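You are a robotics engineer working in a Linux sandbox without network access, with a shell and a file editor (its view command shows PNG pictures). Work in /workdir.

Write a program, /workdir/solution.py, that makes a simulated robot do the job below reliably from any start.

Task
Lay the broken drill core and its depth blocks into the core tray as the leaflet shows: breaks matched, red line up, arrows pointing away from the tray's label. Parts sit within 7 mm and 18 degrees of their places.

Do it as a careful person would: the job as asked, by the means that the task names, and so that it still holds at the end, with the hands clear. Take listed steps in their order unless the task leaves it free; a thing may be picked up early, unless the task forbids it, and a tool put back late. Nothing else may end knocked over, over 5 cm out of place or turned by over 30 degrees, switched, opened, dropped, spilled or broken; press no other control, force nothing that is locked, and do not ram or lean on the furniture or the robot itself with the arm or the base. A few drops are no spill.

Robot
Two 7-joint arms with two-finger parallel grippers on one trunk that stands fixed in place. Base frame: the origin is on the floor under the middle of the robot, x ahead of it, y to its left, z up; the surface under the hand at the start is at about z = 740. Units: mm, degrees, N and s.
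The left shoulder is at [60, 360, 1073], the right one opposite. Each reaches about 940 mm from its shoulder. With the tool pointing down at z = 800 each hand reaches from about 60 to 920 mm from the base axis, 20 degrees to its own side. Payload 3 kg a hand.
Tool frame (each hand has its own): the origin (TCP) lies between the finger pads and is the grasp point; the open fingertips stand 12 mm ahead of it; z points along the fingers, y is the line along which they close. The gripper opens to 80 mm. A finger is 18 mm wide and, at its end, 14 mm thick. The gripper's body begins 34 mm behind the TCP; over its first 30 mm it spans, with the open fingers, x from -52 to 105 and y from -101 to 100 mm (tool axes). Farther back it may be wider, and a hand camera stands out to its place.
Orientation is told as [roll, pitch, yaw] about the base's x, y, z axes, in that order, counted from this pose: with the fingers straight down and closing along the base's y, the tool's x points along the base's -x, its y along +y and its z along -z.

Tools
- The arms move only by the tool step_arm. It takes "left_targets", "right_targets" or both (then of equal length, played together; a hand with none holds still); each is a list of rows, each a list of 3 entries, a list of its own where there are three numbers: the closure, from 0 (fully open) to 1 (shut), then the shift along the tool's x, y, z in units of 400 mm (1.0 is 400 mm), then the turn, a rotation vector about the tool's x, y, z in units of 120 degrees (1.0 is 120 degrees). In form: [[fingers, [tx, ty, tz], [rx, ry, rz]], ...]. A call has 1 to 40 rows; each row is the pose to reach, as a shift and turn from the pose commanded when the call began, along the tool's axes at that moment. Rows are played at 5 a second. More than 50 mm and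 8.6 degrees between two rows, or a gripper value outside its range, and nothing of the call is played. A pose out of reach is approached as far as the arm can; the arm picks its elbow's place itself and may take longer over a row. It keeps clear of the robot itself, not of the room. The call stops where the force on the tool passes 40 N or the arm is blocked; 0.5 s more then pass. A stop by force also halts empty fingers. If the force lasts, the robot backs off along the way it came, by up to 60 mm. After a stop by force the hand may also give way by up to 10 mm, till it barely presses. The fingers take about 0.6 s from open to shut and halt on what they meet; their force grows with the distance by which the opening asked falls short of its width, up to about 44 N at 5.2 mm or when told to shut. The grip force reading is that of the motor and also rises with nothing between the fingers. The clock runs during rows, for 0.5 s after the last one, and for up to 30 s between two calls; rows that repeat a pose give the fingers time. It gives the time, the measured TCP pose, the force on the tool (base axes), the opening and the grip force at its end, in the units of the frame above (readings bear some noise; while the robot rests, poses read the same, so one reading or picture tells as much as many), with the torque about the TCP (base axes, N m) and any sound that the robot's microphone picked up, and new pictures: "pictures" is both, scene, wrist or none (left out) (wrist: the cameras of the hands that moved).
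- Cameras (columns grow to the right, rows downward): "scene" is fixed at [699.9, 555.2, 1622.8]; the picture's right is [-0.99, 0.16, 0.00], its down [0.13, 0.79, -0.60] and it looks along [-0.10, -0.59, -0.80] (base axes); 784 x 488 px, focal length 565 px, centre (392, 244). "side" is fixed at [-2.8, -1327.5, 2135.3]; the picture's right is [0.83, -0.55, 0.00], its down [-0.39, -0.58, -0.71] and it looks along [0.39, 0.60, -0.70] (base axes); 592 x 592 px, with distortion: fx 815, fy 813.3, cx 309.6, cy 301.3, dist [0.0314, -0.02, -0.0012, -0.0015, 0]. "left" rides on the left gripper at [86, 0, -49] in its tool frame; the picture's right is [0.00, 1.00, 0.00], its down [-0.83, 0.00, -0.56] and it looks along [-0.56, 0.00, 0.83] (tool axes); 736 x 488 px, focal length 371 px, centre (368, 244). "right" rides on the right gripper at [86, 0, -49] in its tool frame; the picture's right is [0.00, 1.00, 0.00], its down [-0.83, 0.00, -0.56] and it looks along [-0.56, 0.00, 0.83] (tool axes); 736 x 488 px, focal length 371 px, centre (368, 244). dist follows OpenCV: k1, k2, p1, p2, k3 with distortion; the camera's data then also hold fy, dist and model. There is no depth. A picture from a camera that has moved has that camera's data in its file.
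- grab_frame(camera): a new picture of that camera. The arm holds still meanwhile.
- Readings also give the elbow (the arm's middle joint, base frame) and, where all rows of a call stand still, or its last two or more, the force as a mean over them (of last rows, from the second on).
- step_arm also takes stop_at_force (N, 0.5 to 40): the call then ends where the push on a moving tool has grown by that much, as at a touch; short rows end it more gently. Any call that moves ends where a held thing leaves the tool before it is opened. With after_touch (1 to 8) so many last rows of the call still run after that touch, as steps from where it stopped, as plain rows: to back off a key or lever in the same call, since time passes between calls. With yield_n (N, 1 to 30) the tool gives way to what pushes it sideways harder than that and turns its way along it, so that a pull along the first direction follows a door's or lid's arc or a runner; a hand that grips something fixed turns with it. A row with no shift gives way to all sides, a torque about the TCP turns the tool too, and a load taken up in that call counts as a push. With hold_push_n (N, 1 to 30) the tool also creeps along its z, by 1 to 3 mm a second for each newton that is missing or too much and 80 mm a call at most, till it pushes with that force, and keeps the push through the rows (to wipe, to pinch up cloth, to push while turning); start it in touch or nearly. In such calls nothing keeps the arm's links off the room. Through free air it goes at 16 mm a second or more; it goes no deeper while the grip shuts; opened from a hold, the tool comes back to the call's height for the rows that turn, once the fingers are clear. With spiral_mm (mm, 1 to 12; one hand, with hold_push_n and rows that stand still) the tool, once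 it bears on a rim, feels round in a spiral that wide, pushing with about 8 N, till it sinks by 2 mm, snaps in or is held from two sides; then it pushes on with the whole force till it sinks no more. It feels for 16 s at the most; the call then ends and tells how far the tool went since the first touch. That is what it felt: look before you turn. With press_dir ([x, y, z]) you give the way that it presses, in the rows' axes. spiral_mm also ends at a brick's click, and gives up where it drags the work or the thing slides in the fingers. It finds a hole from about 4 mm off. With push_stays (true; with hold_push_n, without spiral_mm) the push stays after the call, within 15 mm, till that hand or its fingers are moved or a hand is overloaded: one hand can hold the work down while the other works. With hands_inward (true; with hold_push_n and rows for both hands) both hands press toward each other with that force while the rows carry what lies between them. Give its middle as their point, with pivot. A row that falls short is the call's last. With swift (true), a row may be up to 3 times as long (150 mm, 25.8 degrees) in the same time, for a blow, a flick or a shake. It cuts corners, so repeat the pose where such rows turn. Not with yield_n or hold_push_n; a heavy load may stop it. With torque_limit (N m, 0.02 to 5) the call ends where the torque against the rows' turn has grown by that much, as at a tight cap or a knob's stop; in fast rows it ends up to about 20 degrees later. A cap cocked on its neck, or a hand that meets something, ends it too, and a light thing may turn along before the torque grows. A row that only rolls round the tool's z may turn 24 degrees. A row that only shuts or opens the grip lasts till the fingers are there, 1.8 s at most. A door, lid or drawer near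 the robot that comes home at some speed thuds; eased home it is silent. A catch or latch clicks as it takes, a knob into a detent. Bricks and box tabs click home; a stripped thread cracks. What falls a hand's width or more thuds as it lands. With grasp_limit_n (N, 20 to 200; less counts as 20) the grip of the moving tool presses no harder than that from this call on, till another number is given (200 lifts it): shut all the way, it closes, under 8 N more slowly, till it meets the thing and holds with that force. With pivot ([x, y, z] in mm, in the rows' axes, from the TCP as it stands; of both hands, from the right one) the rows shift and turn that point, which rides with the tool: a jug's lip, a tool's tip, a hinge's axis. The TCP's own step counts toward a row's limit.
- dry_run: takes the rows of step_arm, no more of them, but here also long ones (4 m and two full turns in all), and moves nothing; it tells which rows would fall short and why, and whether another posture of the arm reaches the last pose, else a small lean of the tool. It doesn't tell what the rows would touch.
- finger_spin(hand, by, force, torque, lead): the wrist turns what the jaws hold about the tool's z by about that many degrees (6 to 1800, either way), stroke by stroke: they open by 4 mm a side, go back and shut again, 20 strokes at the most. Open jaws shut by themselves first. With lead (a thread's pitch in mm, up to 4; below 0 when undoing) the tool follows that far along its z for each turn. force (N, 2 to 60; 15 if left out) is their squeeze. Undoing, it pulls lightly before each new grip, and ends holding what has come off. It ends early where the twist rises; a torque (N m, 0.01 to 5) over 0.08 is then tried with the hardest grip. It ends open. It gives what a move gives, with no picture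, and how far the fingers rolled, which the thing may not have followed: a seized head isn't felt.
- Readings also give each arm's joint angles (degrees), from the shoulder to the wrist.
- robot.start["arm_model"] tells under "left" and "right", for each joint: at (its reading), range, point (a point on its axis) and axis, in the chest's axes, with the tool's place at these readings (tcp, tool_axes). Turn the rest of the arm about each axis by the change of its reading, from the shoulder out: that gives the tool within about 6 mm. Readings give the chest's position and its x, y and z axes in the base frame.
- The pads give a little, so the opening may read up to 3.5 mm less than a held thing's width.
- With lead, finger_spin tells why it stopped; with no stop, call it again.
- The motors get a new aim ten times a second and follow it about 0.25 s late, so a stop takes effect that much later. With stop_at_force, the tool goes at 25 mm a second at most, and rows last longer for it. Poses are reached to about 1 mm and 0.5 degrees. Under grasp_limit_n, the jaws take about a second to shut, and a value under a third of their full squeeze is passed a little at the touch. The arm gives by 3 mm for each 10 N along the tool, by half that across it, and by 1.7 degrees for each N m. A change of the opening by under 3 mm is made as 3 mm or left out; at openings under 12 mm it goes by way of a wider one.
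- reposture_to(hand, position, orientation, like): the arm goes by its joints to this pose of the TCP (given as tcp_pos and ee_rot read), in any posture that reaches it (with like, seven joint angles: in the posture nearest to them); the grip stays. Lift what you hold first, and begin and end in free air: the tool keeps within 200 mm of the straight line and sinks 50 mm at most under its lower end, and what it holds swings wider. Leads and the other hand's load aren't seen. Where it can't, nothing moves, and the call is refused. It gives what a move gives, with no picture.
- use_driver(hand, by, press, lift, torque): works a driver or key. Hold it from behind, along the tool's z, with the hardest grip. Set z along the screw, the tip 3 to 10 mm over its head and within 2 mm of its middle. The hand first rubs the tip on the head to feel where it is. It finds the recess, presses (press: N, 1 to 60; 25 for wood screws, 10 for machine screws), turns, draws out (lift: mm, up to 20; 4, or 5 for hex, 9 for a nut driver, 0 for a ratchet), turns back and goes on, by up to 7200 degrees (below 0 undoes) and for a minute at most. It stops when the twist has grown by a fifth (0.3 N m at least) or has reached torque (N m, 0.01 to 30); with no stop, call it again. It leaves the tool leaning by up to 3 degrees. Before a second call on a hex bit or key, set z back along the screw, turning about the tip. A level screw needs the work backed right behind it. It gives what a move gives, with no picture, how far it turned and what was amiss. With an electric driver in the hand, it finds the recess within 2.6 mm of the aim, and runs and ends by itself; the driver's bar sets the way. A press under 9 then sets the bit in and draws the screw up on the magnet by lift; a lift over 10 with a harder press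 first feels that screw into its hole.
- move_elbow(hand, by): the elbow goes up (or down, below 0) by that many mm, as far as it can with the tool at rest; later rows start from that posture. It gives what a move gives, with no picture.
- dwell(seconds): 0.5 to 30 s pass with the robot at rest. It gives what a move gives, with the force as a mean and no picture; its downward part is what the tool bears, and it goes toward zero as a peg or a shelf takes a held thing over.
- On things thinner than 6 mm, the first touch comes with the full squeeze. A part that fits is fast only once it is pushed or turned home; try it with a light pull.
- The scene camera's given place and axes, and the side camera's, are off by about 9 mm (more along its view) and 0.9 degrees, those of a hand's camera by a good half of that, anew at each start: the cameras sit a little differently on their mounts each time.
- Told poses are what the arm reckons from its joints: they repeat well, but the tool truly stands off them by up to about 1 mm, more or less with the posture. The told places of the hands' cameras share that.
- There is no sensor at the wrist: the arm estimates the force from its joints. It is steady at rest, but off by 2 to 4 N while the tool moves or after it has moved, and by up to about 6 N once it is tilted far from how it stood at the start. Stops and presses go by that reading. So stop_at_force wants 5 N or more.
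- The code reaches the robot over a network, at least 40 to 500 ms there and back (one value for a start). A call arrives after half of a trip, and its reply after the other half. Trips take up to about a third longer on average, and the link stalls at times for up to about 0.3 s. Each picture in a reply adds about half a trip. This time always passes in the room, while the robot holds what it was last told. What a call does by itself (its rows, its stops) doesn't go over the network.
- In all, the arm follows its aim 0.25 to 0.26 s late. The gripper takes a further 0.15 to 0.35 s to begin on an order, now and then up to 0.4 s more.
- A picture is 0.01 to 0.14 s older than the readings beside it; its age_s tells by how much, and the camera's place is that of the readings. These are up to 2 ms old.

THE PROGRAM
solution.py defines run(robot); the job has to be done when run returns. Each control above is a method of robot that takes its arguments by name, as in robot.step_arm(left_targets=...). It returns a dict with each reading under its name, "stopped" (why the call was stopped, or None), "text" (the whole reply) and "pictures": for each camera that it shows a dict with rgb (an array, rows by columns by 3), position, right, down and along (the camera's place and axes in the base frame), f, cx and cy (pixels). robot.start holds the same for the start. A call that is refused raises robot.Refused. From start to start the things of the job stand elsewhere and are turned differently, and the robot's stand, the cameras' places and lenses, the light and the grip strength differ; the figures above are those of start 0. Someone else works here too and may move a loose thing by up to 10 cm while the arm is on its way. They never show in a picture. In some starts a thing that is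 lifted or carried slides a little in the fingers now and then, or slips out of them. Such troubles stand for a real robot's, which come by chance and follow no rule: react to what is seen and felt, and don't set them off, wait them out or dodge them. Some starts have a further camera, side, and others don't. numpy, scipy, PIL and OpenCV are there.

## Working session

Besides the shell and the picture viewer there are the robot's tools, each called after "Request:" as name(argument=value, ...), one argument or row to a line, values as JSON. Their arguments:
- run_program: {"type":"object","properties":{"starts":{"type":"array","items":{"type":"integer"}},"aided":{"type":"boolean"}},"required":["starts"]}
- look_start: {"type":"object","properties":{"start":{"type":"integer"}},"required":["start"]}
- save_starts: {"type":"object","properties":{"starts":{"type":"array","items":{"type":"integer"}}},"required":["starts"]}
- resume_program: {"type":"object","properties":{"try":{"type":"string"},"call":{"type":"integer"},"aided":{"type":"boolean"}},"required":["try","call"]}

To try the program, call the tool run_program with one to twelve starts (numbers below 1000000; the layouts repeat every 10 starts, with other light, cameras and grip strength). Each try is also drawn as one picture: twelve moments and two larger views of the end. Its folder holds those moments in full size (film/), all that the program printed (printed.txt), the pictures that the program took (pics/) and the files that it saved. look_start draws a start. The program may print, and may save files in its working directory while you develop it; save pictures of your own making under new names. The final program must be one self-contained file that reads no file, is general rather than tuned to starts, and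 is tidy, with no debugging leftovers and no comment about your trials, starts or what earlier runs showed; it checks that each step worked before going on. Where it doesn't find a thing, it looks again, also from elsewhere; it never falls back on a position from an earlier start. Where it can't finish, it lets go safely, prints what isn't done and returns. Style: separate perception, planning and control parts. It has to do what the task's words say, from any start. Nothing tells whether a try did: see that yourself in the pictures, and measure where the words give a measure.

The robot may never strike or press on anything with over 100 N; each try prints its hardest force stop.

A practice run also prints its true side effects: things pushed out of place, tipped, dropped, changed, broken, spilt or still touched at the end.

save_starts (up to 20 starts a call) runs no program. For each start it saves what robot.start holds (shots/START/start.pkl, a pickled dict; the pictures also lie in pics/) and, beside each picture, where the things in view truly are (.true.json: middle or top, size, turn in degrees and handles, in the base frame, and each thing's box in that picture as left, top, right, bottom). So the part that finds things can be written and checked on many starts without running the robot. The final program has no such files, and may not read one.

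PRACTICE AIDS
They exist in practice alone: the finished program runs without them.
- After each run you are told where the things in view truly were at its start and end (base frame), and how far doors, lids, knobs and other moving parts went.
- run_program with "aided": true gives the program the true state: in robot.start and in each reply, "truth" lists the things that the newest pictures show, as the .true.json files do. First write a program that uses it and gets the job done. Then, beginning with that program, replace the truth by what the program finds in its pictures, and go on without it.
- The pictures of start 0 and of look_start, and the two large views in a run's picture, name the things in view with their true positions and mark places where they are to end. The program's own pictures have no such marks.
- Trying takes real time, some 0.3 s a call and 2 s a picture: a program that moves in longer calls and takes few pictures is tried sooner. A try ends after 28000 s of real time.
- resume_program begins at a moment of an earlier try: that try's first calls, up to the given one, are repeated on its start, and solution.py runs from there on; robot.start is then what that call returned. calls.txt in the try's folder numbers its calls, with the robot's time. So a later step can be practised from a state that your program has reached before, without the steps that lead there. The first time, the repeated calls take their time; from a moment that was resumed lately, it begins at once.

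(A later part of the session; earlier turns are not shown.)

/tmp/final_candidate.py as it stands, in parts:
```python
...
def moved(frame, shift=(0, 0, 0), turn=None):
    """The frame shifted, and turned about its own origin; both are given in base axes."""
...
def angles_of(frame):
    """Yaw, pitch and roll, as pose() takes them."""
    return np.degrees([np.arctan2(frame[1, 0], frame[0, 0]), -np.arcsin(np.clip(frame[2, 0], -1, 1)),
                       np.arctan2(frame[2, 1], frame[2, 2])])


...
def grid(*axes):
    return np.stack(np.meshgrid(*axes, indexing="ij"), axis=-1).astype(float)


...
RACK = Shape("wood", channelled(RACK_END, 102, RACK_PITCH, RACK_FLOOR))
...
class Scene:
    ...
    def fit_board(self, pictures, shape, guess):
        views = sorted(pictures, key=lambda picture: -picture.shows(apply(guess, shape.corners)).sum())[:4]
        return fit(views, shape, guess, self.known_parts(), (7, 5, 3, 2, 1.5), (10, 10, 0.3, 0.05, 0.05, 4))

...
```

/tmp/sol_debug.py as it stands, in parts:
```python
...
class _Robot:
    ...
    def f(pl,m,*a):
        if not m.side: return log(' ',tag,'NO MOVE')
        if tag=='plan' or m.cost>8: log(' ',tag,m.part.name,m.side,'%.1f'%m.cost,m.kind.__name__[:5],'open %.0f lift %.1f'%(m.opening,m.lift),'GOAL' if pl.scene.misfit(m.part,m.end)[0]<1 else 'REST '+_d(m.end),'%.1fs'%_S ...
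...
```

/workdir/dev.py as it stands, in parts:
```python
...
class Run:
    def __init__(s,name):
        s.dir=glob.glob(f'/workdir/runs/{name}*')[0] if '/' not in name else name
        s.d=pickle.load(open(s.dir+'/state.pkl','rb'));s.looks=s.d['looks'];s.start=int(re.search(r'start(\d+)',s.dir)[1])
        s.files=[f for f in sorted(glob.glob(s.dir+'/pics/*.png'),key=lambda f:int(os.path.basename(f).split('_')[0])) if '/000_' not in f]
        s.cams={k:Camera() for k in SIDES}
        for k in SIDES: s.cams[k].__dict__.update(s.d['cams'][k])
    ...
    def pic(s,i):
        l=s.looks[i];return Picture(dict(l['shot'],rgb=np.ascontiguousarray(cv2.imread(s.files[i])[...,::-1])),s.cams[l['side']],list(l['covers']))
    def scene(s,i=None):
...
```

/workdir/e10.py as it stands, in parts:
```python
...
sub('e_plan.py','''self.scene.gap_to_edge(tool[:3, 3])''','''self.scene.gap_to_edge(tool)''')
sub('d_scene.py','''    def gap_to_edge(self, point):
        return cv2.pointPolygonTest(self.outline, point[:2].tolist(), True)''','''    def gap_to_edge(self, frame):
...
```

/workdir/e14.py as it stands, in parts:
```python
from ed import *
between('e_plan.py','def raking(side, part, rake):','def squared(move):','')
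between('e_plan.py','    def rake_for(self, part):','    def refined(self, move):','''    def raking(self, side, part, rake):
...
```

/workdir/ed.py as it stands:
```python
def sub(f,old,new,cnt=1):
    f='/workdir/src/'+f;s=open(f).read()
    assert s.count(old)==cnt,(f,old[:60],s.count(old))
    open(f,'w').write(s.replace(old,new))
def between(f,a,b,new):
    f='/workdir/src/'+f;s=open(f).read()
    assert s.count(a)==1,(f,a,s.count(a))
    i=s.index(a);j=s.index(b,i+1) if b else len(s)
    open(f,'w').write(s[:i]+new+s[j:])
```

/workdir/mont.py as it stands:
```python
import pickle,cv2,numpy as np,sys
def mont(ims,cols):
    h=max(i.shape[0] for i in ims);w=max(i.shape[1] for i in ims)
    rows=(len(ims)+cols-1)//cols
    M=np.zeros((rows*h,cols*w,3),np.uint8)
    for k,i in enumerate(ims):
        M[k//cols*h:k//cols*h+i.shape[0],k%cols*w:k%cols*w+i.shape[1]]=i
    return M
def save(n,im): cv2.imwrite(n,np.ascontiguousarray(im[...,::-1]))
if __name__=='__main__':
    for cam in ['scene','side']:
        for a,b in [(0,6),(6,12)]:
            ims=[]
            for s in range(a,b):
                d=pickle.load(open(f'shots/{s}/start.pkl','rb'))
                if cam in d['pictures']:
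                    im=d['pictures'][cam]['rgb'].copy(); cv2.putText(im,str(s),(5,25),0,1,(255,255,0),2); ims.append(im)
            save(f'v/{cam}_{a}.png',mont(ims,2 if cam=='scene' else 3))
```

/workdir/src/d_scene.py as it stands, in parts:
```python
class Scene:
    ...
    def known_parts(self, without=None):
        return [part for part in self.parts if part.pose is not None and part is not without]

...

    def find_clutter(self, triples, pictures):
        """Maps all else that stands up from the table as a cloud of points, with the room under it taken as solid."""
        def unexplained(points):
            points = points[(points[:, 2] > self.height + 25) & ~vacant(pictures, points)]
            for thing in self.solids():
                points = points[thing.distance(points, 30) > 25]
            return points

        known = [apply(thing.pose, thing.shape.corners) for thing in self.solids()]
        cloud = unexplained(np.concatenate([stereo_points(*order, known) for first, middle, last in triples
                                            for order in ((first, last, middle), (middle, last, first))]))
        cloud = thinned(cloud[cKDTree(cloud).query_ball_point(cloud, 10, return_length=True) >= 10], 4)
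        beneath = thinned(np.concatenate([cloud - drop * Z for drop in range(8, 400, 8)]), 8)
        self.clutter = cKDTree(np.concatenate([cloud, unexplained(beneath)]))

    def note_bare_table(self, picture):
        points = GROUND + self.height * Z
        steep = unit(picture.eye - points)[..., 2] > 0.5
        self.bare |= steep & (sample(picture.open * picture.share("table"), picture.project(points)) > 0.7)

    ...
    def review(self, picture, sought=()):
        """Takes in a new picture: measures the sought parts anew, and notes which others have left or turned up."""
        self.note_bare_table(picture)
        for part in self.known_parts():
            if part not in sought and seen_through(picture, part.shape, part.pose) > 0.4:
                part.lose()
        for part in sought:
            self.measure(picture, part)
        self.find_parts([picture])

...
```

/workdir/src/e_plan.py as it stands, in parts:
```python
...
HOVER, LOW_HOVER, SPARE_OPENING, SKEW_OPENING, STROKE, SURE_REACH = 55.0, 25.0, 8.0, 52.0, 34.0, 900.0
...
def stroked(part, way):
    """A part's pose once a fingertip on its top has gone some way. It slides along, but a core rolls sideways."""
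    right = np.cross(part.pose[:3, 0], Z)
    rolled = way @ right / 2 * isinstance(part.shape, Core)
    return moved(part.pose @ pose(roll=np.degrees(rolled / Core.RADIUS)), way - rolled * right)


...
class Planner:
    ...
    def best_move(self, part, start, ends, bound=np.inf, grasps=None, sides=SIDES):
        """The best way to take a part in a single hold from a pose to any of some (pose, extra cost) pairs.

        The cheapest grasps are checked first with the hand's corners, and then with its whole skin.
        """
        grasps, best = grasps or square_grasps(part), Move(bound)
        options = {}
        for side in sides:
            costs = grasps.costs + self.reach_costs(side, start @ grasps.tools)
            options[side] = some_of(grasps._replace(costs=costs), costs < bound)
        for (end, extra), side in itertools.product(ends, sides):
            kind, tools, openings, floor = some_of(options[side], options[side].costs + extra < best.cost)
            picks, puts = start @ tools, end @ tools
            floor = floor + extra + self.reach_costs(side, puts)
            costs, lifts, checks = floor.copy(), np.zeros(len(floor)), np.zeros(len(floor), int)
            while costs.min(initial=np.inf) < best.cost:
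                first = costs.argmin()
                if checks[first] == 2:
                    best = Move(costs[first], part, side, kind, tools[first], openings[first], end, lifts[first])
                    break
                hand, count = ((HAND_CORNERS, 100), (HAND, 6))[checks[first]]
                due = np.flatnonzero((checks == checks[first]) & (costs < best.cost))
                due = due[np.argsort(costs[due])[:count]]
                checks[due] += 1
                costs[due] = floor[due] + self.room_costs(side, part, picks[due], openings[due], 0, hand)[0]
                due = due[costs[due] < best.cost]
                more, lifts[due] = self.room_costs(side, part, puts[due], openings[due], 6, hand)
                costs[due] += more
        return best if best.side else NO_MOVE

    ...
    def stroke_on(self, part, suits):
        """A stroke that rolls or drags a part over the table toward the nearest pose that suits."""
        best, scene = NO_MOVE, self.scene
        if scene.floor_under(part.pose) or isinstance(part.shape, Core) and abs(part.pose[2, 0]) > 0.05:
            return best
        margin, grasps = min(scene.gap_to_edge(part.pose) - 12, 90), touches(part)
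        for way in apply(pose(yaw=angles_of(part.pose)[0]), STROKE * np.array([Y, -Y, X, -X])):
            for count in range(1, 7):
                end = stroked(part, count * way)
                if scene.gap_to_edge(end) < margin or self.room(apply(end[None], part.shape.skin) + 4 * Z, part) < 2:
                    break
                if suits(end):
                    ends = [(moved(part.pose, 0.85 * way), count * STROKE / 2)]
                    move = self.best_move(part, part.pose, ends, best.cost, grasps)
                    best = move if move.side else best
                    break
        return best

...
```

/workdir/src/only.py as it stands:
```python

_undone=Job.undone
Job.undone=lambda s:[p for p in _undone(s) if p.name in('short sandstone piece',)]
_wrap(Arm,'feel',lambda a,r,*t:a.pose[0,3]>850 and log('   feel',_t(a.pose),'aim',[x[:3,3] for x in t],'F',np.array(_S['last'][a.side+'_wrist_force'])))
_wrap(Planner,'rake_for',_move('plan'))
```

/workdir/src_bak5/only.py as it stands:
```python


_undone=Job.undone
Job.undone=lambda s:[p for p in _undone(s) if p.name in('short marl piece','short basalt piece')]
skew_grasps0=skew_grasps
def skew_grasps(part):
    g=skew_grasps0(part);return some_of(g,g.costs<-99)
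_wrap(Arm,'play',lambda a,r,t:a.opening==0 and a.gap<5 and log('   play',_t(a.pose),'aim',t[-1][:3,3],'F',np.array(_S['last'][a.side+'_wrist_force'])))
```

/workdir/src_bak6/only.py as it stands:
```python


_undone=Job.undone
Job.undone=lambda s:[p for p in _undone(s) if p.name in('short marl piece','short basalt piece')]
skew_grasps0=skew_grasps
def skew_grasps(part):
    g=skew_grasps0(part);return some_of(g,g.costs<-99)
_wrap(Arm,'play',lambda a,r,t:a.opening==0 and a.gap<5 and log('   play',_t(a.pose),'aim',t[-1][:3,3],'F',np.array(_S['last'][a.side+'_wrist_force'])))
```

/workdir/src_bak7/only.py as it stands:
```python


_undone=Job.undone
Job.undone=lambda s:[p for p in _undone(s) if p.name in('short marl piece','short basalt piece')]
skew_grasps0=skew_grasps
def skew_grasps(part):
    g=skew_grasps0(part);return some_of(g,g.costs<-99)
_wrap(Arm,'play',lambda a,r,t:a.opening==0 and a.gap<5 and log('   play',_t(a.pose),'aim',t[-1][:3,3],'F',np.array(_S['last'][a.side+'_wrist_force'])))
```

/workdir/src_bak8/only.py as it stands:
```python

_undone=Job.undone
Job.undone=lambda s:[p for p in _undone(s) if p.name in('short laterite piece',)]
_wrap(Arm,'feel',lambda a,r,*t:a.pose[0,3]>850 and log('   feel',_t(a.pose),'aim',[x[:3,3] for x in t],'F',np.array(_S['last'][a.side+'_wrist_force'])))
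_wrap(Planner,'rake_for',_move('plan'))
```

View /workdir/v/a.png

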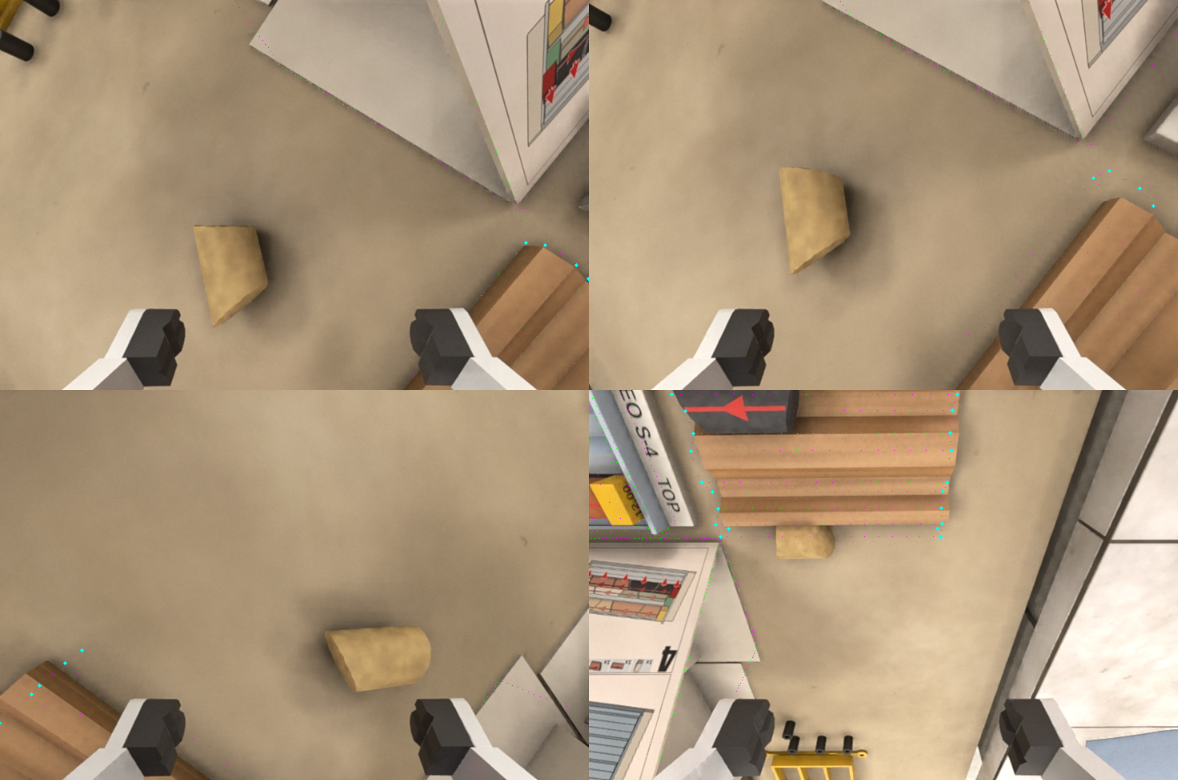

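```bash
cd /workdir && sed -n '/^def find_edges/,$p' src/b_percept.py; grep -n "def board_guesses" -A32 src/c_find.py; grep -n "def seen_through" -A14 src/*.py
```

```text
def find_edges(picture, shape, frame, others, reach):
    """For each visible point on the shape's edges, the likeliest edge within reach pixels of it."""
    eye = local(frame, picture.eye)
    rows = np.concatenate([shape.edges(eye), shape.mark_edges])
    painted = np.arange(len(rows)) >= len(rows) - len(shape.mark_edges)
    keep = picture.shows(apply(frame, rows[:, 0])) & ~(painted & (unit(eye - rows[:, 0])[:, 2] < 0.2))
    rows, painted = rows[keep], painted[keep]
    rays = rows[:, None, 0] + unit(eye - rows[:, 0])[:, None] * RAY_STEPS[:, None]
    inside = shape.distance(rays, 1.0) < -0.15
    crease = inside[:, RAY_STEPS < 0].any(axis=1)
    keep = ~inside[:, RAY_STEPS > 0].any(axis=1)
    ahead = apply(frame, rays[:, RAY_STEPS > 0])
    for other in others:
        keep &= other.distance(ahead, 1.0).min(axis=1) > 0.1
    if keep.sum() < 5:
        return None
    rows, painted, crease = rows[keep], painted[keep, None], crease[keep, None]

    pixels = picture.project(apply(frame, rows[:, 0]))
    along, outward = (picture.project(apply(frame, rows[:, 0] + 0.2 * rows[:, i])) - pixels for i in (1, 2))
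    along = unit(along)
    normals = along[:, ::-1] * [1, -1]
    normals *= np.where(dot(normals, outward) < 0, -1, 1)[:, None]
    offsets = np.arange(-round(reach) - 3, round(reach) + 3.1, 0.5)
    lines = pixels[:, None] + normals[:, None] * offsets[:, None]
    strips = np.stack([lines + step * along[:, None] for step in (-1.5, 0, 1.5)])
    colours, body, red, shown = (sample(image, strips).mean(axis=0) for image in (
        picture.colours(), picture.body(shape), picture.share("red"), picture.open))

    before, after = slice(1, -11), slice(11, -1)
    expected = np.where(painted, (0.15 + red[:, 3:-9]) * (1 - red[:, after]),
                        np.where(crease, (0.1 + body[:, before]) * body[:, after],
                                 (0.1 + body[:, before]) * (1 - 0.75 * body[:, after])))
    step = colours[:, 8:-4] - colours[:, 4:-8]
    strength = np.where(painted, np.maximum(-step[..., 0], 0), norm(step))
    if len(shape.mark_edges):
        strength *= np.where(crease & ~painted, 1 - np.maximum(red[:, 3:-9], red[:, 9:-3]), 1)
    offsets = offsets[6:-6]
    merit = expected * np.tanh(strength / 0.2) * np.exp(-0.5 * (offsets / reach) ** 2)
    merit *= (np.minimum(shown[:, before], shown[:, after]) > 0.99) & (strength > 0.04)
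    peaks = (strength[:, 1:-1] >= strength[:, :-2]) & (strength[:, 1:-1] > strength[:, 2:])
    merit = merit[:, 1:-1] * peaks
    best = merit.argmax(axis=1) + 1
    low, top, high = (strength[np.arange(len(best)), best + i] for i in (-1, 0, 1))
    found = offsets[best] + np.clip(0.25 * (high - low) / np.maximum(2 * top - low - high, 1e-6), -0.25, 0.25)
    return Edges(rows[:, 0], normals, pixels + normals * found[:, None], np.minimum(3 * merit.max(axis=1), 1))


def edge_errors(picture, frame, edges):
    """The edges' errors in pixels, and how they grow with a step of the shape and of the camera's mount."""
    points = apply(frame, edges.points)
    errors = dot(picture.project(points) - edges.targets, edges.normals)
    seen = local(picture.pose, points)
    slope = np.column_stack([edges.normals, -dot(edges.normals, seen[:, :2]) / seen[:, 2]])
    slope *= picture.focal / seen[:, 2:]
    in_base = slope @ picture.pose[:3, :3].T
    return (errors, np.hstack([in_base, np.radians(np.cross(points - frame[:3, 3], in_base))]),
            -np.hstack([slope, np.radians(np.cross(seen, slope))]))


def fit(pictures, shape, guess, others=(), reaches=(5, 3, 1.5, 1), slack=(10, 10, 10, 20, 20, 20), axes=None,
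        cameras=()):
    """Moves a shape from a guess until its edges lie on those in the pictures.

    reaches are the search widths of the rounds in mm. slack is how far the guess may be off, along and
    about its own axes or the given ones. The mounts of the given cameras are adjusted along with the shape.
    """
    frame, score, count = guess, 0.0, 0
    others = [other for other in others if other.distance(guess[None, :3, 3], 200)[0] < norm(shape.high) + 110]
    own_axes = np.kron(np.eye(2), (guess if axes is None else axes)[:3, :3].T) / np.array(slack)[:, None]
    for reach in reaches:
        found = []
        for picture in pictures:
            pixels = max(2.0, reach * picture.focal / norm(picture.eye - frame[:3, 3]))
            edges = find_edges(picture, shape, frame, others, pixels)
            if edges:
                found.append((picture, edges, pixels))
        if not found:
            return Fit(guess, 0.0, 0)
        for tolerance in (1.0, 0.5, 0.3):
            matrix = np.zeros((6 + 6 * len(cameras),) * 2)
            vector = np.zeros(len(matrix))
            matrix[:6, :6] = own_axes.T @ own_axes
            vector[:6] = matrix[:6, :6] @ np.r_[(frame - guess)[:3, 3], turn_of(frame @ inverse(guess))]
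            for i, camera in enumerate(cameras):
                span, firmness = slice(6 + 6 * i, 12 + 6 * i), 1 / np.square([5, 5, 8, 0.6, 0.6, 0.6])
                matrix[span, span] = np.diag(firmness)
                vector[span] = firmness * np.r_[camera.mount[:3, 3], turn_of(camera.mount)]
            hits = []
            for picture, edges, pixels in found:
                errors, by_shape, by_mount = edge_errors(picture, frame, edges)
                slopes = np.hstack([by_shape] + [by_mount * (camera is picture.camera) for camera in cameras])
                weights = 0.3 * edges.weights / (1 + (errors / (tolerance * pixels)) ** 2) ** 2
                matrix += slopes.T @ (weights[:, None] * slopes)
                vector += slopes.T @ (weights * errors)
                hits.append(edges.weights * (np.abs(errors) < 0.6 * pixels))
            change = -np.linalg.solve(matrix, vector).reshape(-1, 2, 3)
            frame = moved(frame, *change[0])
            for camera, step in zip(cameras, change[1:]):
                camera.mount = camera.mount @ moved(pose(), *step)
            for picture in pictures if cameras else ():
                picture.locate()
            score, count = np.concatenate(hits).mean(), sum(map(len, hits))
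    return Fit(frame, score, count)
39:def board_guesses(pictures, shape, height):
40-    """For each flat thing like the tray that may lie on the table, its rough poses at four quarter turns."""
41-    shares = ground_map(pictures, shape.colour, height + 14) - ground_map(pictures, "table", height + 14)
42-    cells = grid(*[np.arange(-54, 55) * CELL] * 2, [0])[:, :, 0]
43-    scores = []
44-    for yaw in range(0, 180, 2):
45-        outside = (np.abs(local(pose(yaw=yaw), cells)) - shape.high)[..., :2].max(axis=-1) - 6
46-        weights = np.clip(-outside / CELL, -1, 1) * np.clip((24 - outside) / CELL, 0, 1)
47-        scores.append(cv2.filter2D(shares, -1, weights / weights.clip(0).sum()))
48-    scores = np.array(scores)
49-    for peak in peaks_of(scores.max(axis=0), 0.45, 200):
50-        near = norm(GROUND - GROUND[peak]) < 40
51-        yaws = 2 * scores[:, peak[0], peak[1]].argmax() + np.arange(0, 360, 90)
52-        yield [pose(GROUND[near][scores[yaw % 180 // 2][near].argmax()] + height * Z, yaw) for yaw in yaws]
53-
54-
55-def spots_like(pictures, shape, height):
56-    """Places where the pictures show a patch of a part's colour amid the table, a rack or the tray."""
57-    radii = norm(grid(*[np.arange(-17, 18) * CELL] * 2))
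58-    disc, ring = np.exp(-0.5 * (radii / 11) ** 2), (radii > 45) & (radii < 68)
59-    points, scores = GROUND + (height + 20) * Z, 0.0
60-    for picture in pictures:
61-        pixels = picture.project(points)
62-        shown = sample(picture.open, pixels) * (unit(picture.eye - points)[..., 2] > 0.42)
63-        own = shown * sample(picture.body(shape), pixels)
64-        seen, around, ground = (cv2.filter2D(image, -1, ring / ring.sum())
65-                                for image in (shown, own, shown * sample(picture.share("ground"), pixels)))
66-        seen = np.maximum(seen, 0.3)
67-        patch = cv2.filter2D(own, -1, disc / disc.sum()) - around / seen
68-        scores = np.maximum(scores, patch * np.minimum(2 * ground / seen, 1))
69-    return [points[cell] for cell in itertools.islice(peaks_of(scores, 0.4, 45), 24)]
70-
71-
src/c_find.py:158:def seen_through(picture, shape, frame):
src/c_find.py-159-    """The share of a part's top through which the picture shows the ground; near 0 if the part is there."""
src/c_find.py-160-    points = apply(frame, 0.75 * shape.skin)
src/c_find.py-161-    pixels = picture.project(points[points[:, 2] >= np.percentile(points[:, 2], 70)])
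src/c_find.py-162-    ground, own = sample(picture.share("ground"), pixels), sample(picture.body(shape), pixels)
src/c_find.py-163-    return (sample(picture.open, pixels) * np.minimum(ground, 1 - own)).mean()
src/c_find.py-164-
src/c_find.py-165-
src/c_find.py-166-def fit_part(views, shape, guess, others, **options):
src/c_find.py-167-    """Like fit, with a score that also weighs the part's colour and how much of it is in view."""
src/c_find.py-168-    frame, score, count = fit(views, shape, guess, others, **options)
src/c_find.py-169-    shown = max(view.shows(apply(frame, shape.skin)).mean() for view in views)
src/c_find.py-170-    return Fit(frame, score * max(contrast(views, shape, frame, others), 0) * np.clip(2 * shown - 0.6, 0, 1), count)
src/c_find.py-171-
src/c_find.py-172-
```

```bash
cd /workdir && for d in runs/0[2-4]*; do n=$(ls $d/pics 2>/dev/null | wc -l); [ -f $d/state.pkl ] && [ $n -gt 0 ] && echo -n "$(basename $d):$n "; done; echo; grep -n "^Fit" src/*.py; cat > t67.py <<'E'
from dev import *
for name in sys.argv[1:]:
    R=Run(name);R.files=R.files[len(R.files)-len(R.looks):]
    for i,l in enumerate(R.looks):
        if not l['scene']['racks']: continue
        if name=='045' and l['n']>150: break
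        S=R.scene(i);p=R.pic(i)
        for k,r in enumerate(S.racks):
            t=time.time();f=S.fit_board([p],RACK,r.pose);t1=time.time()-t
            if f[2]>60 and f.score<.75:
                g=max((S.fit_board([p],RACK,moved(r.pose,s)) for s in grid(*[np.arange(-24,25,12)]*2,[0]).reshape(-1,3)),key=score_of)
                print(name,l['n'],k,'%.2f %d'%(f.score,f[2]),(f.pose-r.pose)[:2,3],'-> %.2f %d'%(g.score,g[2]),(g.pose-r.pose)[:2,3],'%.2f %.1fs'%(t1,time.time()-t),'held' if any(l['scene']['held']) else '')
E
timeout 550 python t67.py 045 033_start77 2>&1 | tail -60
```

```text
024_start60:286 024_start61:196 024_start62:166 024_start63:184 024_start64:160 024_start65:190 025_start66:214 025_start67:160 025_start68:172 025_start69:184 025_start70:274 025_start71:196 026_start70:4 027_start70:10 028_start70:198 028_start72:196 028_start73:174 028_start74:228 028_start75:172 028_start79:158 029_start79:2 030_start79:2 031_start79:2 032_start79:88 033_start76:174 033_start77:192 033_start78:220 033_start79:244 033_start80:176 033_start89:206 039_start91:56 040_start91:76 041_start33:166 044_start33:224 045_start91:170 
src/b_percept.py:139:Fit = namedtuple("Fit", "pose score count")
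045 9 1 0.55 92 [-0.32  2.74] -> 0.55 92 [-0.32  2.74] 0.12 0.5s held
045 13 1 0.55 111 [-0.31  2.44] -> 0.55 111 [-0.31  2.44] 0.12 0.6s held
045 18 1 0.58 116 [-0.17  2.3 ] -> 0.58 116 [-0.17  2.3 ] 0.12 0.6s held
045 23 1 0.55 107 [-0.23  2.34] -> 0.55 107 [-0.23  2.34] 0.13 0.6s held
045 84 1 0.25 120 [4.16 4.38] -> 0.95 100 [-12.34   7.01] 0.13 0.6s 
045 86 1 0.20 162 [2.46 5.31] -> 0.83 144 [-12.81   5.39] 0.13 0.7s 
045 89 1 0.42 225 [5.06 4.46] -> 0.92 247 [-12.5    4.34] 0.12 0.9s 
045 92 1 0.30 227 [1.98 5.39] -> 0.89 234 [-11.69   5.06] 0.03 0.9s 
045 97 1 0.28 110 [-3.01  2.29] -> 0.95 98 [-11.56   5.31] 0.02 0.5s 
045 102 1 0.15 112 [ 2.29 10.64] -> 0.97 97 [-12.29   6.72] 0.14 0.6s 
045 118 1 0.21 120 [3.36 4.25] -> 0.95 101 [-12.51   6.68] 0.13 0.6s 
045 120 1 0.24 114 [3.23 7.21] -> 0.97 96 [-12.42   6.57] 0.14 0.6s 
045 122 1 0.22 141 [-0.68  6.36] -> 0.96 130 [-12.23   5.18] 0.14 0.7s 
045 124 1 0.30 228 [1.81 5.32] -> 0.86 239 [-11.83   4.93] 0.03 0.8s 
045 127 1 0.45 220 [5.13 4.47] -> 0.93 242 [-12.59   4.32] 0.13 0.9s 
045 132 1 0.25 111 [1.14 0.34] -> 0.92 99 [-12.06   5.04] 0.02 0.5s 
045 147 1 0.29 145 [-2.7   4.53] -> 0.99 126 [-11.46   5.79] 0.02 0.6s 
033_start77 83 0 0.36 82 [-0.24  1.07] -> 0.36 82 [-0.24  1.07] 0.13 0.5s held
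033_start77 97 0 0.27 94 [-0.52 -1.36] -> 0.27 94 [-0.52 -1.36] 0.12 0.6s held
033_start77 101 0 0.75 108 [-0.88 -0.59] -> 0.75 108 [-0.88 -0.59] 0.14 0.7s 
033_start77 187 0 0.74 77 [-1.55  0.89] -> 0.74 77 [-1.55  0.89] 0.13 0.5s 
033_start77 233 1 0.44 86 [ 0.03 -0.08] -> 0.47 82 [ -0.04 -12.12] 0.13 0.7s held
033_start77 237 1 0.66 107 [ 0.71 -0.11] -> 0.66 107 [ 0.71 -0.11] 0.14 0.8s 
033_start77 319 1 0.07 128 [-0.15 -0.54] -> 0.10 112 [ 23.32 -14.88] 0.14 0.7s held
033_start77 334 0 0.32 65 [-0.79 -0.99] -> 0.39 63 [ -0.86 -25.05] 0.11 0.5s held
033_start77 338 0 0.49 81 [-0.59  2.48] -> 0.49 81 [-0.59  2.48] 0.13 0.6s 
```

```bash
cd /workdir && cat > e15.py <<'E'
from ed import *
sub('d_scene.py','''    def find_clutter(self''','''    def follow_rack(self, picture, rack):
        """Finds a rack anew where a picture shows that it has been shoved aside."""
        found = self.fit_board([picture], RACK, rack.pose)
        if found.count > 80 and found.score < self.SURE:
            shifts = grid(*[np.arange(-24, 25, 12)] * 2, [0]).reshape(-1, 3)
            found = max((self.fit_board([picture], RACK, moved(rack.pose, shift)) for shift in shifts), key=score_of)
            if found.count > 80 and found.score > self.BEYOND_DOUBT:
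                rack.pose = found.pose

    def find_clutter(self''')
sub('d_scene.py','''        self.note_bare_table(picture)
        for part in self.known_parts():
''','''        self.note_bare_table(picture)
        for rack in self.racks:
            self.follow_rack(picture, rack)
        for part in self.known_parts():
''')
sub('e_plan.py','''                    ends = [(moved(part.pose, 0.85 * way), count * STROKE / 2)]
''','''                    shift = (way + (stroked(part, way) - part.pose)[:3, 3]) / 2
                    ends = [(moved(part.pose, shift - 3 * Z), count * STROKE / 2)]
''')
sub('e_plan.py','puts[due], openings[due], 6, hand)','puts[due], openings[due], most_lift, hand)')
sub('e_plan.py','''        options = {}
''','''        options, most_lift = {}, 0 if grasps.kind is touches else 6
''')
E
python e15.py; awk 'length>120' src/[a-z]_*.py
cat > t68.py <<'E'
from dev import *
for name in sys.argv[1:]:
    R=Run(name);R.files=R.files[len(R.files)-len(R.looks):];T=0
    for i,l in enumerate(R.looks):
        if not l['scene']['racks']: continue
        S=R.scene(i);p=R.pic(i)
        for k,r in enumerate(S.racks):
            old=r.pose;t=time.time();S.follow_rack(p,r);T+=time.time()-t
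            if r.pose is not old: print(name,l['n'],k,(r.pose-old)[:3,3],angles_of(r.pose)-angles_of(old))
    print(name,'%.0fs'%T,flush=True)
E
(timeout 570 python t68.py 033_start76 033_start78 033_start79 033_start80 033_start89 028_start70 028_start72 028_start73 028_start74 028_start75 > o1.txt 2>&1 &); timeout 570 python t68.py 024_start60 024_start61 024_start62 024_start63 024_start64 024_start65 025_start66 025_start67 025_start68 025_start69 > o2.txt 2>&1; sleep 5; cat o1.txt o2.txt
```

```text
033_start76 6s
033_start78 7s
033_start79 10s
033_start80 5s
033_start89 9s
028_start70 7s
028_start72 7s
028_start73 12s
028_start74 8s
024_start60 12s
024_start61 8s
024_start62 6s
024_start63 11s
024_start64 5s
024_start65 7s
025_start66 8s
025_start67 6s
025_start68 5s
025_start69 7s
```

```bash
cd /workdir && cat o1.txt | tail -2; python mkres.py 039 78 src/only.py
```

```text
028_start73 12s
028_start74 8s
2113 solution.py
```

Request:
resume_program(
  try="039_start91",
  call=221,
)

```text
start 91: the program ran to its end; ended at 1026 s after 186 calls; force stops 0; side effects: none; picture: runs/046_start91/film.png
truly, at the start (base frame, mm): yellow depth block middle [581.0, -92.0, 760.0], turned -27.0 degrees; short laterite piece middle [682.0, -300.0, 766.0], turned -90.0 degrees; long laterite piece middle [905.0, 194.0, 758.0], turned 165.0 degrees; short sandstone piece middle [919.0, 297.0, 758.0], turned 98.0 degrees; long sandstone piece middle [588.0, -395.0, 758.0], turned 87.0 degrees; green depth block middle [600.0, 8.0, 760.0], turned -39.0 degrees; long marl piece middle [692.0, 319.0, 766.0], turned -90.0 degrees; short marl piece middle [818.0, -439.0, 766.0], turned -90.0 degrees; long limestone piece middle [618.0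, -528.0, 758.0], turned -16.0 degrees; short limestone piece middle [604.0, 266.0, 758.0], turned -61.0 degrees; red depth block middle [593.0, -254.0, 760.0], turned 81.0 degrees; short basalt piece middle [926.0, -366.0, 758.0], turned 81.0 degrees; long basalt piece middle [760.0, 204.0, 766.0], turned -90.0 degrees; short granite piece middle [689.0, 435.0, 758.0], turned -160.0 degrees; long granite piece middle [818.0, -305.0, 766.0], turned -90.0 degrees; white depth block middle [601.0, 103.0, 760.0], turned -24.0 degrees
truly, at the end (base frame, mm): yellow depth block middle [822.0, 83.0, 765.0], turned 90.0 degrees; short laterite piece middle [823.0, 39.0, 763.0], turned -90.0 degrees; long laterite piece middle [823.0, -26.0, 763.0], turned -89.0 degrees; short sandstone piece middle [822.0, -98.0, 763.0], turned -89.0 degrees; long sandstone piece middle [588.0, -395.0, 758.0], turned 87.0 degrees; green depth block middle [600.0, 8.0, 760.0], turned -39.0 degrees; long marl piece middle [691.0, 319.0, 766.0], turned -90.0 degrees; short marl piece middle [818.0, -439.0, 766.0], turned -90.0 degrees; long limestone piece middle [618.0, -528.0, 758.0], turned -16.0 degrees; short limestone piece middle [605.0, 266.0, 758.0], turned -61.0 degrees; red depth block middle [593.0, -254.0, 760.0], turned 81.0 degrees; short basalt piece middle [926.0, -366.0, 758.0], turned 81.0 degrees; long basalt piece middle [760.0, 204.0, 766.0], turned -90.0 degrees; short granite piece middle [689.0, 435.0, 758.0], turned -160.0 degrees; long granite piece middle [818.0, -305.0, 766.0], turned -90.0 degrees; white depth block middle [601.0, 103.0, 760.0], turned -24.0 degrees
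Done: all parts are seen within 519.3 mm and 176.7 degrees of their places.
```

```bash
cd /workdir && grep -v SEARCHED runs/046_start91/log.txt | grep -E "sandstone|plan|grip|LOST|short " | grep -v "NO MOVE" | sed 's/  */ /g; s/array//g; s/ piece//; s/scores.*//' | cut -c1-150 | head -70; cat o1.txt | tail -1
```

```text
 0 0 LAY short sandstone [991.9 282.5 758.5][ 144. -0. -109.6]
 0 0 plan long marl left 16.1 squar open 44 lift 0.0 REST [952.7 298.6 804.1][-4.8 14. -1.5] 1.9s
 4 546 grip l 0 gap 36.0 [691.4 335.4 778.4] yaw 87 tilt 50 lean -2 F [ 1.4 -0.6 2. ]
 9 560 measure short sandstone [992.4 283.2 758.5][ 142.2 0. -108.3] 
 13 572 measure short sandstone [989.4 278.8 758.5][ 142.6 -0. -124.1] 
 18 586 measure short sandstone [979. 264.8 758.5][ 143.1 -0. -178.1] 
 24 603 measure short sandstone [968.5 251.2 758.5][142.7 0. 126.4] 
 24 603 plan short sandstone left 26.0 touch open 80 lift 0.0 REST [941.4 271.8 755.5][142.7 0. 126.4] 0.8s
 30 624 grip l 44 gap 43.6 [692.1 334.9 780.1] yaw 91 tilt 42 lean 0 F [ 0.8 -0.6 1.2]
 43 654 measure short laterite PLACE [-0.1 1.2 -0.1][0.1 0. 1.2] 
 45 658 measure short sandstone [967.8 250.7 758.5][143.3 0. 124.3] 
 45 658 plan short sandstone left 25.5 touch open 80 lift 0.0 REST [940.5 271. 755.5][143.3 0. 124.3] 0.7s
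 47 665 measure short sandstone [968.5 251.6 758.4][143.3 0. 125.2] 
 47 665 refined short sandstone left 9.0 touch open 80 lift 0.0 REST [940.5 271. 755.5][143.3 0. 124.3] 0.1s
 49 672 short left [936.3 292.7 778.1] yaw -132 tilt 35 lean 19 aim [934.9 292.8 774.2] yaw -132 tilt 35 lean 18 q [ -2. 82. 15. 40. -40. 27. -110.]
 54 680 measure short sandstone [956.1 259.1 758.5][114.3 -0. -85.6] 
 54 680 plan short sandstone left 39.2 touch open 80 lift 0.0 REST [942.2 290.1 755.5][114.3 -0. -85.6] 0.7s
 56 683 measure short sandstone [956.6 258.5 758.4][110.4 0.1 -81.5] 
 58 689 short left [933.1 302.6 797.9] yaw -134 tilt 35 lean 19 aim [932. 299.6 774.3] yaw -135 tilt 35 lean 18 q [ -5. 76. 16. 49. -41. 24. -112.]
 60 691 measure short sandstone [955.6 259.5 758.5][107.6 0. -75.1] 
 60 691 plan short sandstone left 42.3 touch open 80 lift 0.0 REST [931.3 251.8 755.5][107.6 0. -75.1] 0.8s
 62 694 measure short sandstone [954. 258.9 758.4][104.9 -0.1 -78.1] 
 64 701 short left [949.4 307.2 800.9] yaw -155 tilt 41 lean 12 aim [949.2 307. 778.8] yaw -155 tilt 41 lean 12 q [ -6. 82. 20. 42. -44. 19. -135.]
 66 703 measure short sandstone [951.4 255.9 758.5][ 87.7 -0. -66.3] 
 66 703 plan short limestone left 7.9 squar open 44 lift 0.0 REST [937. 259.2 800.8][-6.7 14. -0.3] 0.1s
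 71 719 measure short limestone [607.6 262.9 758.5][-61.1 0. 0.9] 
 73 726 grip l 0 gap 36.0 [601.9 274.4 764.1] yaw 117 tilt 50 lean -1 F [ 2.9 -2.2 2.7]
 78 742 measure short sandstone None 
 78 742 LOST short sandstone None 
 85 765 grip l 44 gap 43.9 [601.6 273.5 764.5] yaw 118 tilt 51 lean -1 F [ 1.7 -1.1 1.2]
 87 767 measure short limestone [607.6 263. 758.5][-60.8 0. 0.7] 
 96 793 measure short laterite PLACE [-0.2 1.1 -0.1][0.4 0. 1.6] 
 96 793 FOUND short sandstone [962.2 262.8 759.2][-162.6 11. -176.5] 
 98 798 measure short sandstone [952. 260.8 758.5][169.7 0. 162.8] 
 98 798 plan short sandstone left 21.5 touch open 80 lift 0.0 REST [947.4 235.7 755.5][169.7 0. 162.8] 0.8s
100 805 measure short sandstone [952. 257.8 758.5][ -79.5 -0. -146.2] 
100 805 plan short sandstone left 57.6 touch open 80 lift 0.0 REST [926.9 253.1 755.5][ -79.5 -0. -146.2] 0.8s
102 808 measure short sandstone [952.5 253.5 758.5][ -85. 0. -112.] 
102 808 plan short sandstone left 40.0 touch open 80 lift 0.0 REST [927.1 251.3 755.5][ -85. 0. -112.] 0.8s
104 812 measure short sandstone [952.5 253.3 758.5][ -84.5 0. -116.1] 
106 819 short left [939.3 283. 785.5] yaw -137 tilt 33 lean 13 aim [938.4 284.1 778.7] yaw -138 tilt 32 lean 12 q [ 3. 89. 12. 25. -33. 37. -120.]
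108 824 short left [903.9 281.7 776.6] yaw -138 tilt 32 lean 12 aim [905.4 280.3 782.5] yaw -137 tilt 33 lean 13 q [ 14. 71. -13. 61. -7. 20. -123.]
110 825 measure short sandstone [929.8 257.3 758.5][114.9 0. 76. ] 
110 825 plan short sandstone left 91.4 squar open 44 lift 0.0 REST [604. -84. 758.5][135. -0. 72.] 1.6s
113 838 measure short sandstone [929.8 255.9 758.5][114.8 -0. 74.3] 
113 838 refined short sandstone left 13.9 squar open 44 lift 0.0 REST [604. -84. 758.5][135. -0. 72.] 0.0s
115 845 grip l 0 gap 35.6 [920.7 265.6 768.8] yaw 108 tilt 28 lean -20 F [2.1 0.5 1.4]
123 869 grip l 44 gap 43.6 [592.6 -77.2 768.8] yaw 126 tilt 30 lean -21 F [ 0.2 -1. 1.4]
125 871 measure short sandstone [604.7 -83.8 758.5][134.2 -0. 73.1] 
125 871 plan short sandstone right 48.7 squar open 44 lift 1.4 REST [604. -84. 758.5][45. -0. 36.] 1.1s
131 890 measure short sandstone [602.6 -83.7 758.5][134.5 0. 73.4] 
133 897 grip r 0 gap 35.6 [603.8 -82. 765.6] yaw 135 tilt 15 lean 15 F [-0.2 -2.8 3.7]
139 911 grip r 44 gap 43.6 [602.8 -80.6 767.7] yaw 44 tilt 21 lean -21 F [-0.9 -0.2 0.8]
141 913 measure short sandstone [604.7 -83.8 758.5][44.9 0. 37.5] 
141 913 plan short sandstone left 20.4 squar open 44 lift 1.4 REST [604. -84. 758.5][180. -0. 0.] 2.2s
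149 933 measure short sandstone [606. -82.7 758.5][44.4 -0. 36.8] 
151 940 grip l 0 gap 35.6 [607.7 -83.7 766.3] yaw -135 tilt 14 lean -14 F [-0.7 -0.2 0.8]
156 953 grip l 44 gap 43.9 [603.5 -86.8 766.7] yaw -0 tilt 22 lean 22 F [-0.9 0.7 1.1]
158 954 measure short sandstone [603.3 -83.5 758.5][179.8 0. 0.5] 
158 954 plan short sandstone right 4.7 squar open 44 lift 3.5 GOAL 0.1s
167 975 measure short sandstone [604. -84.2 758.5][180. -0. 0.2] 
169 982 grip r 0 gap 35.6 [604.5 -82.9 767.8] yaw 0 tilt 9 lean -9 F [-1.1 -0.2 2.1]
174 995 grip r 44 gap 43.6 [821.2 -96. 775.7] yaw 91 tilt 8 lean -8 F [ 1.5 0.4 -0.4]
176 997 measure short sandstone PLACE [-1.2 0.1 -0.1][ 0.5 0. -0.8] 
178 1003 measure short sandstone PLACE [-1.7 -0.5 -0.1][ 0.2 0. -1.2] 
183 1017 measure short laterite PLACE [-0.1 0.9 -0.1][-0.2 0. 0.4] 
028_start75 5s
```

```bash
cd /workdir && cat pv.py; sed -i 's/s.cams={k:Camera() for k in SIDES}/s.files=s.files[max(0,len(s.files)-len(s.looks)):];s.cams={k:Camera() for k in SIDES}/' dev.py; python pv.py .5 046,47,54,56,60,62,66,78,98,100; sed -n '/^ 47 /,/^ 66 /p' runs/046_start91/log.txt | grep -E "feel|!" | sed 's/  */ /g; s/array//g' | cut -c1-220
```

```text
from dev import *
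ims=[];s=float(sys.argv[1])
for a in sys.argv[2:]:
    r,*ns=a.split(',');R=Run(r)
    for n in ns:
        i=min(range(len(R.looks)),key=lambda i:abs(R.looks[i]['n']-int(n)));im=cv2.resize(R.pic(i).rgb,None,fx=s,fy=s,interpolation=cv2.INTER_AREA)
        cv2.putText(im,str(R.looks[i]['n']),(5,20),0,.7,(255,255,0),2);ims.append(im)
k=min(len(ims),int(1250/ims[0].shape[1]))
while len(ims)%k: ims.append(ims[0]*0)
cv2.imwrite('v/a.png',np.vstack([np.hstack(ims[i:i+k]) for i in range(0,len(ims),k)])[...,::-1])
 49 672 feel [936.3 292.7 778.1] yaw -132 tilt 35 lean 19 aim [([926.2, 303.7, 821. ]), ([934.9, 292.8, 784.2]), ([934.9, 292.8, 774.2])] F [-1.6 0.4 6.8]
 51 677 feel [908.2 311.9 774. ] yaw -132 tilt 35 lean 18 aim [([936.3, 292.7, 775.1]), ([908.4, 312.1, 775.1])] F [ 3.8 -1. 6.5]
 57 687 ! stopped in row 13 (left hand): the force on the tool changed by as much as was asked; the []
 58 689 feel [933.1 302.6 797.9] yaw -134 tilt 35 lean 19 aim [([924. , 310.9, 821.1]), ([932. , 299.6, 784.3]), ([932. , 299.6, 774.3])] F [ 0.5 -0.3 2.5]
 63 699 ! stopped in row 15 (left hand): the force on the tool changed by as much as was asked; the []
 64 701 feel [949.4 307.2 800.9] yaw -155 tilt 41 lean 12 aim [([946.7, 316. , 826.8]), ([949.2, 307. , 788.8]), ([949.2, 307. , 778.8])] F [1.8 0.1 4. ]
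```

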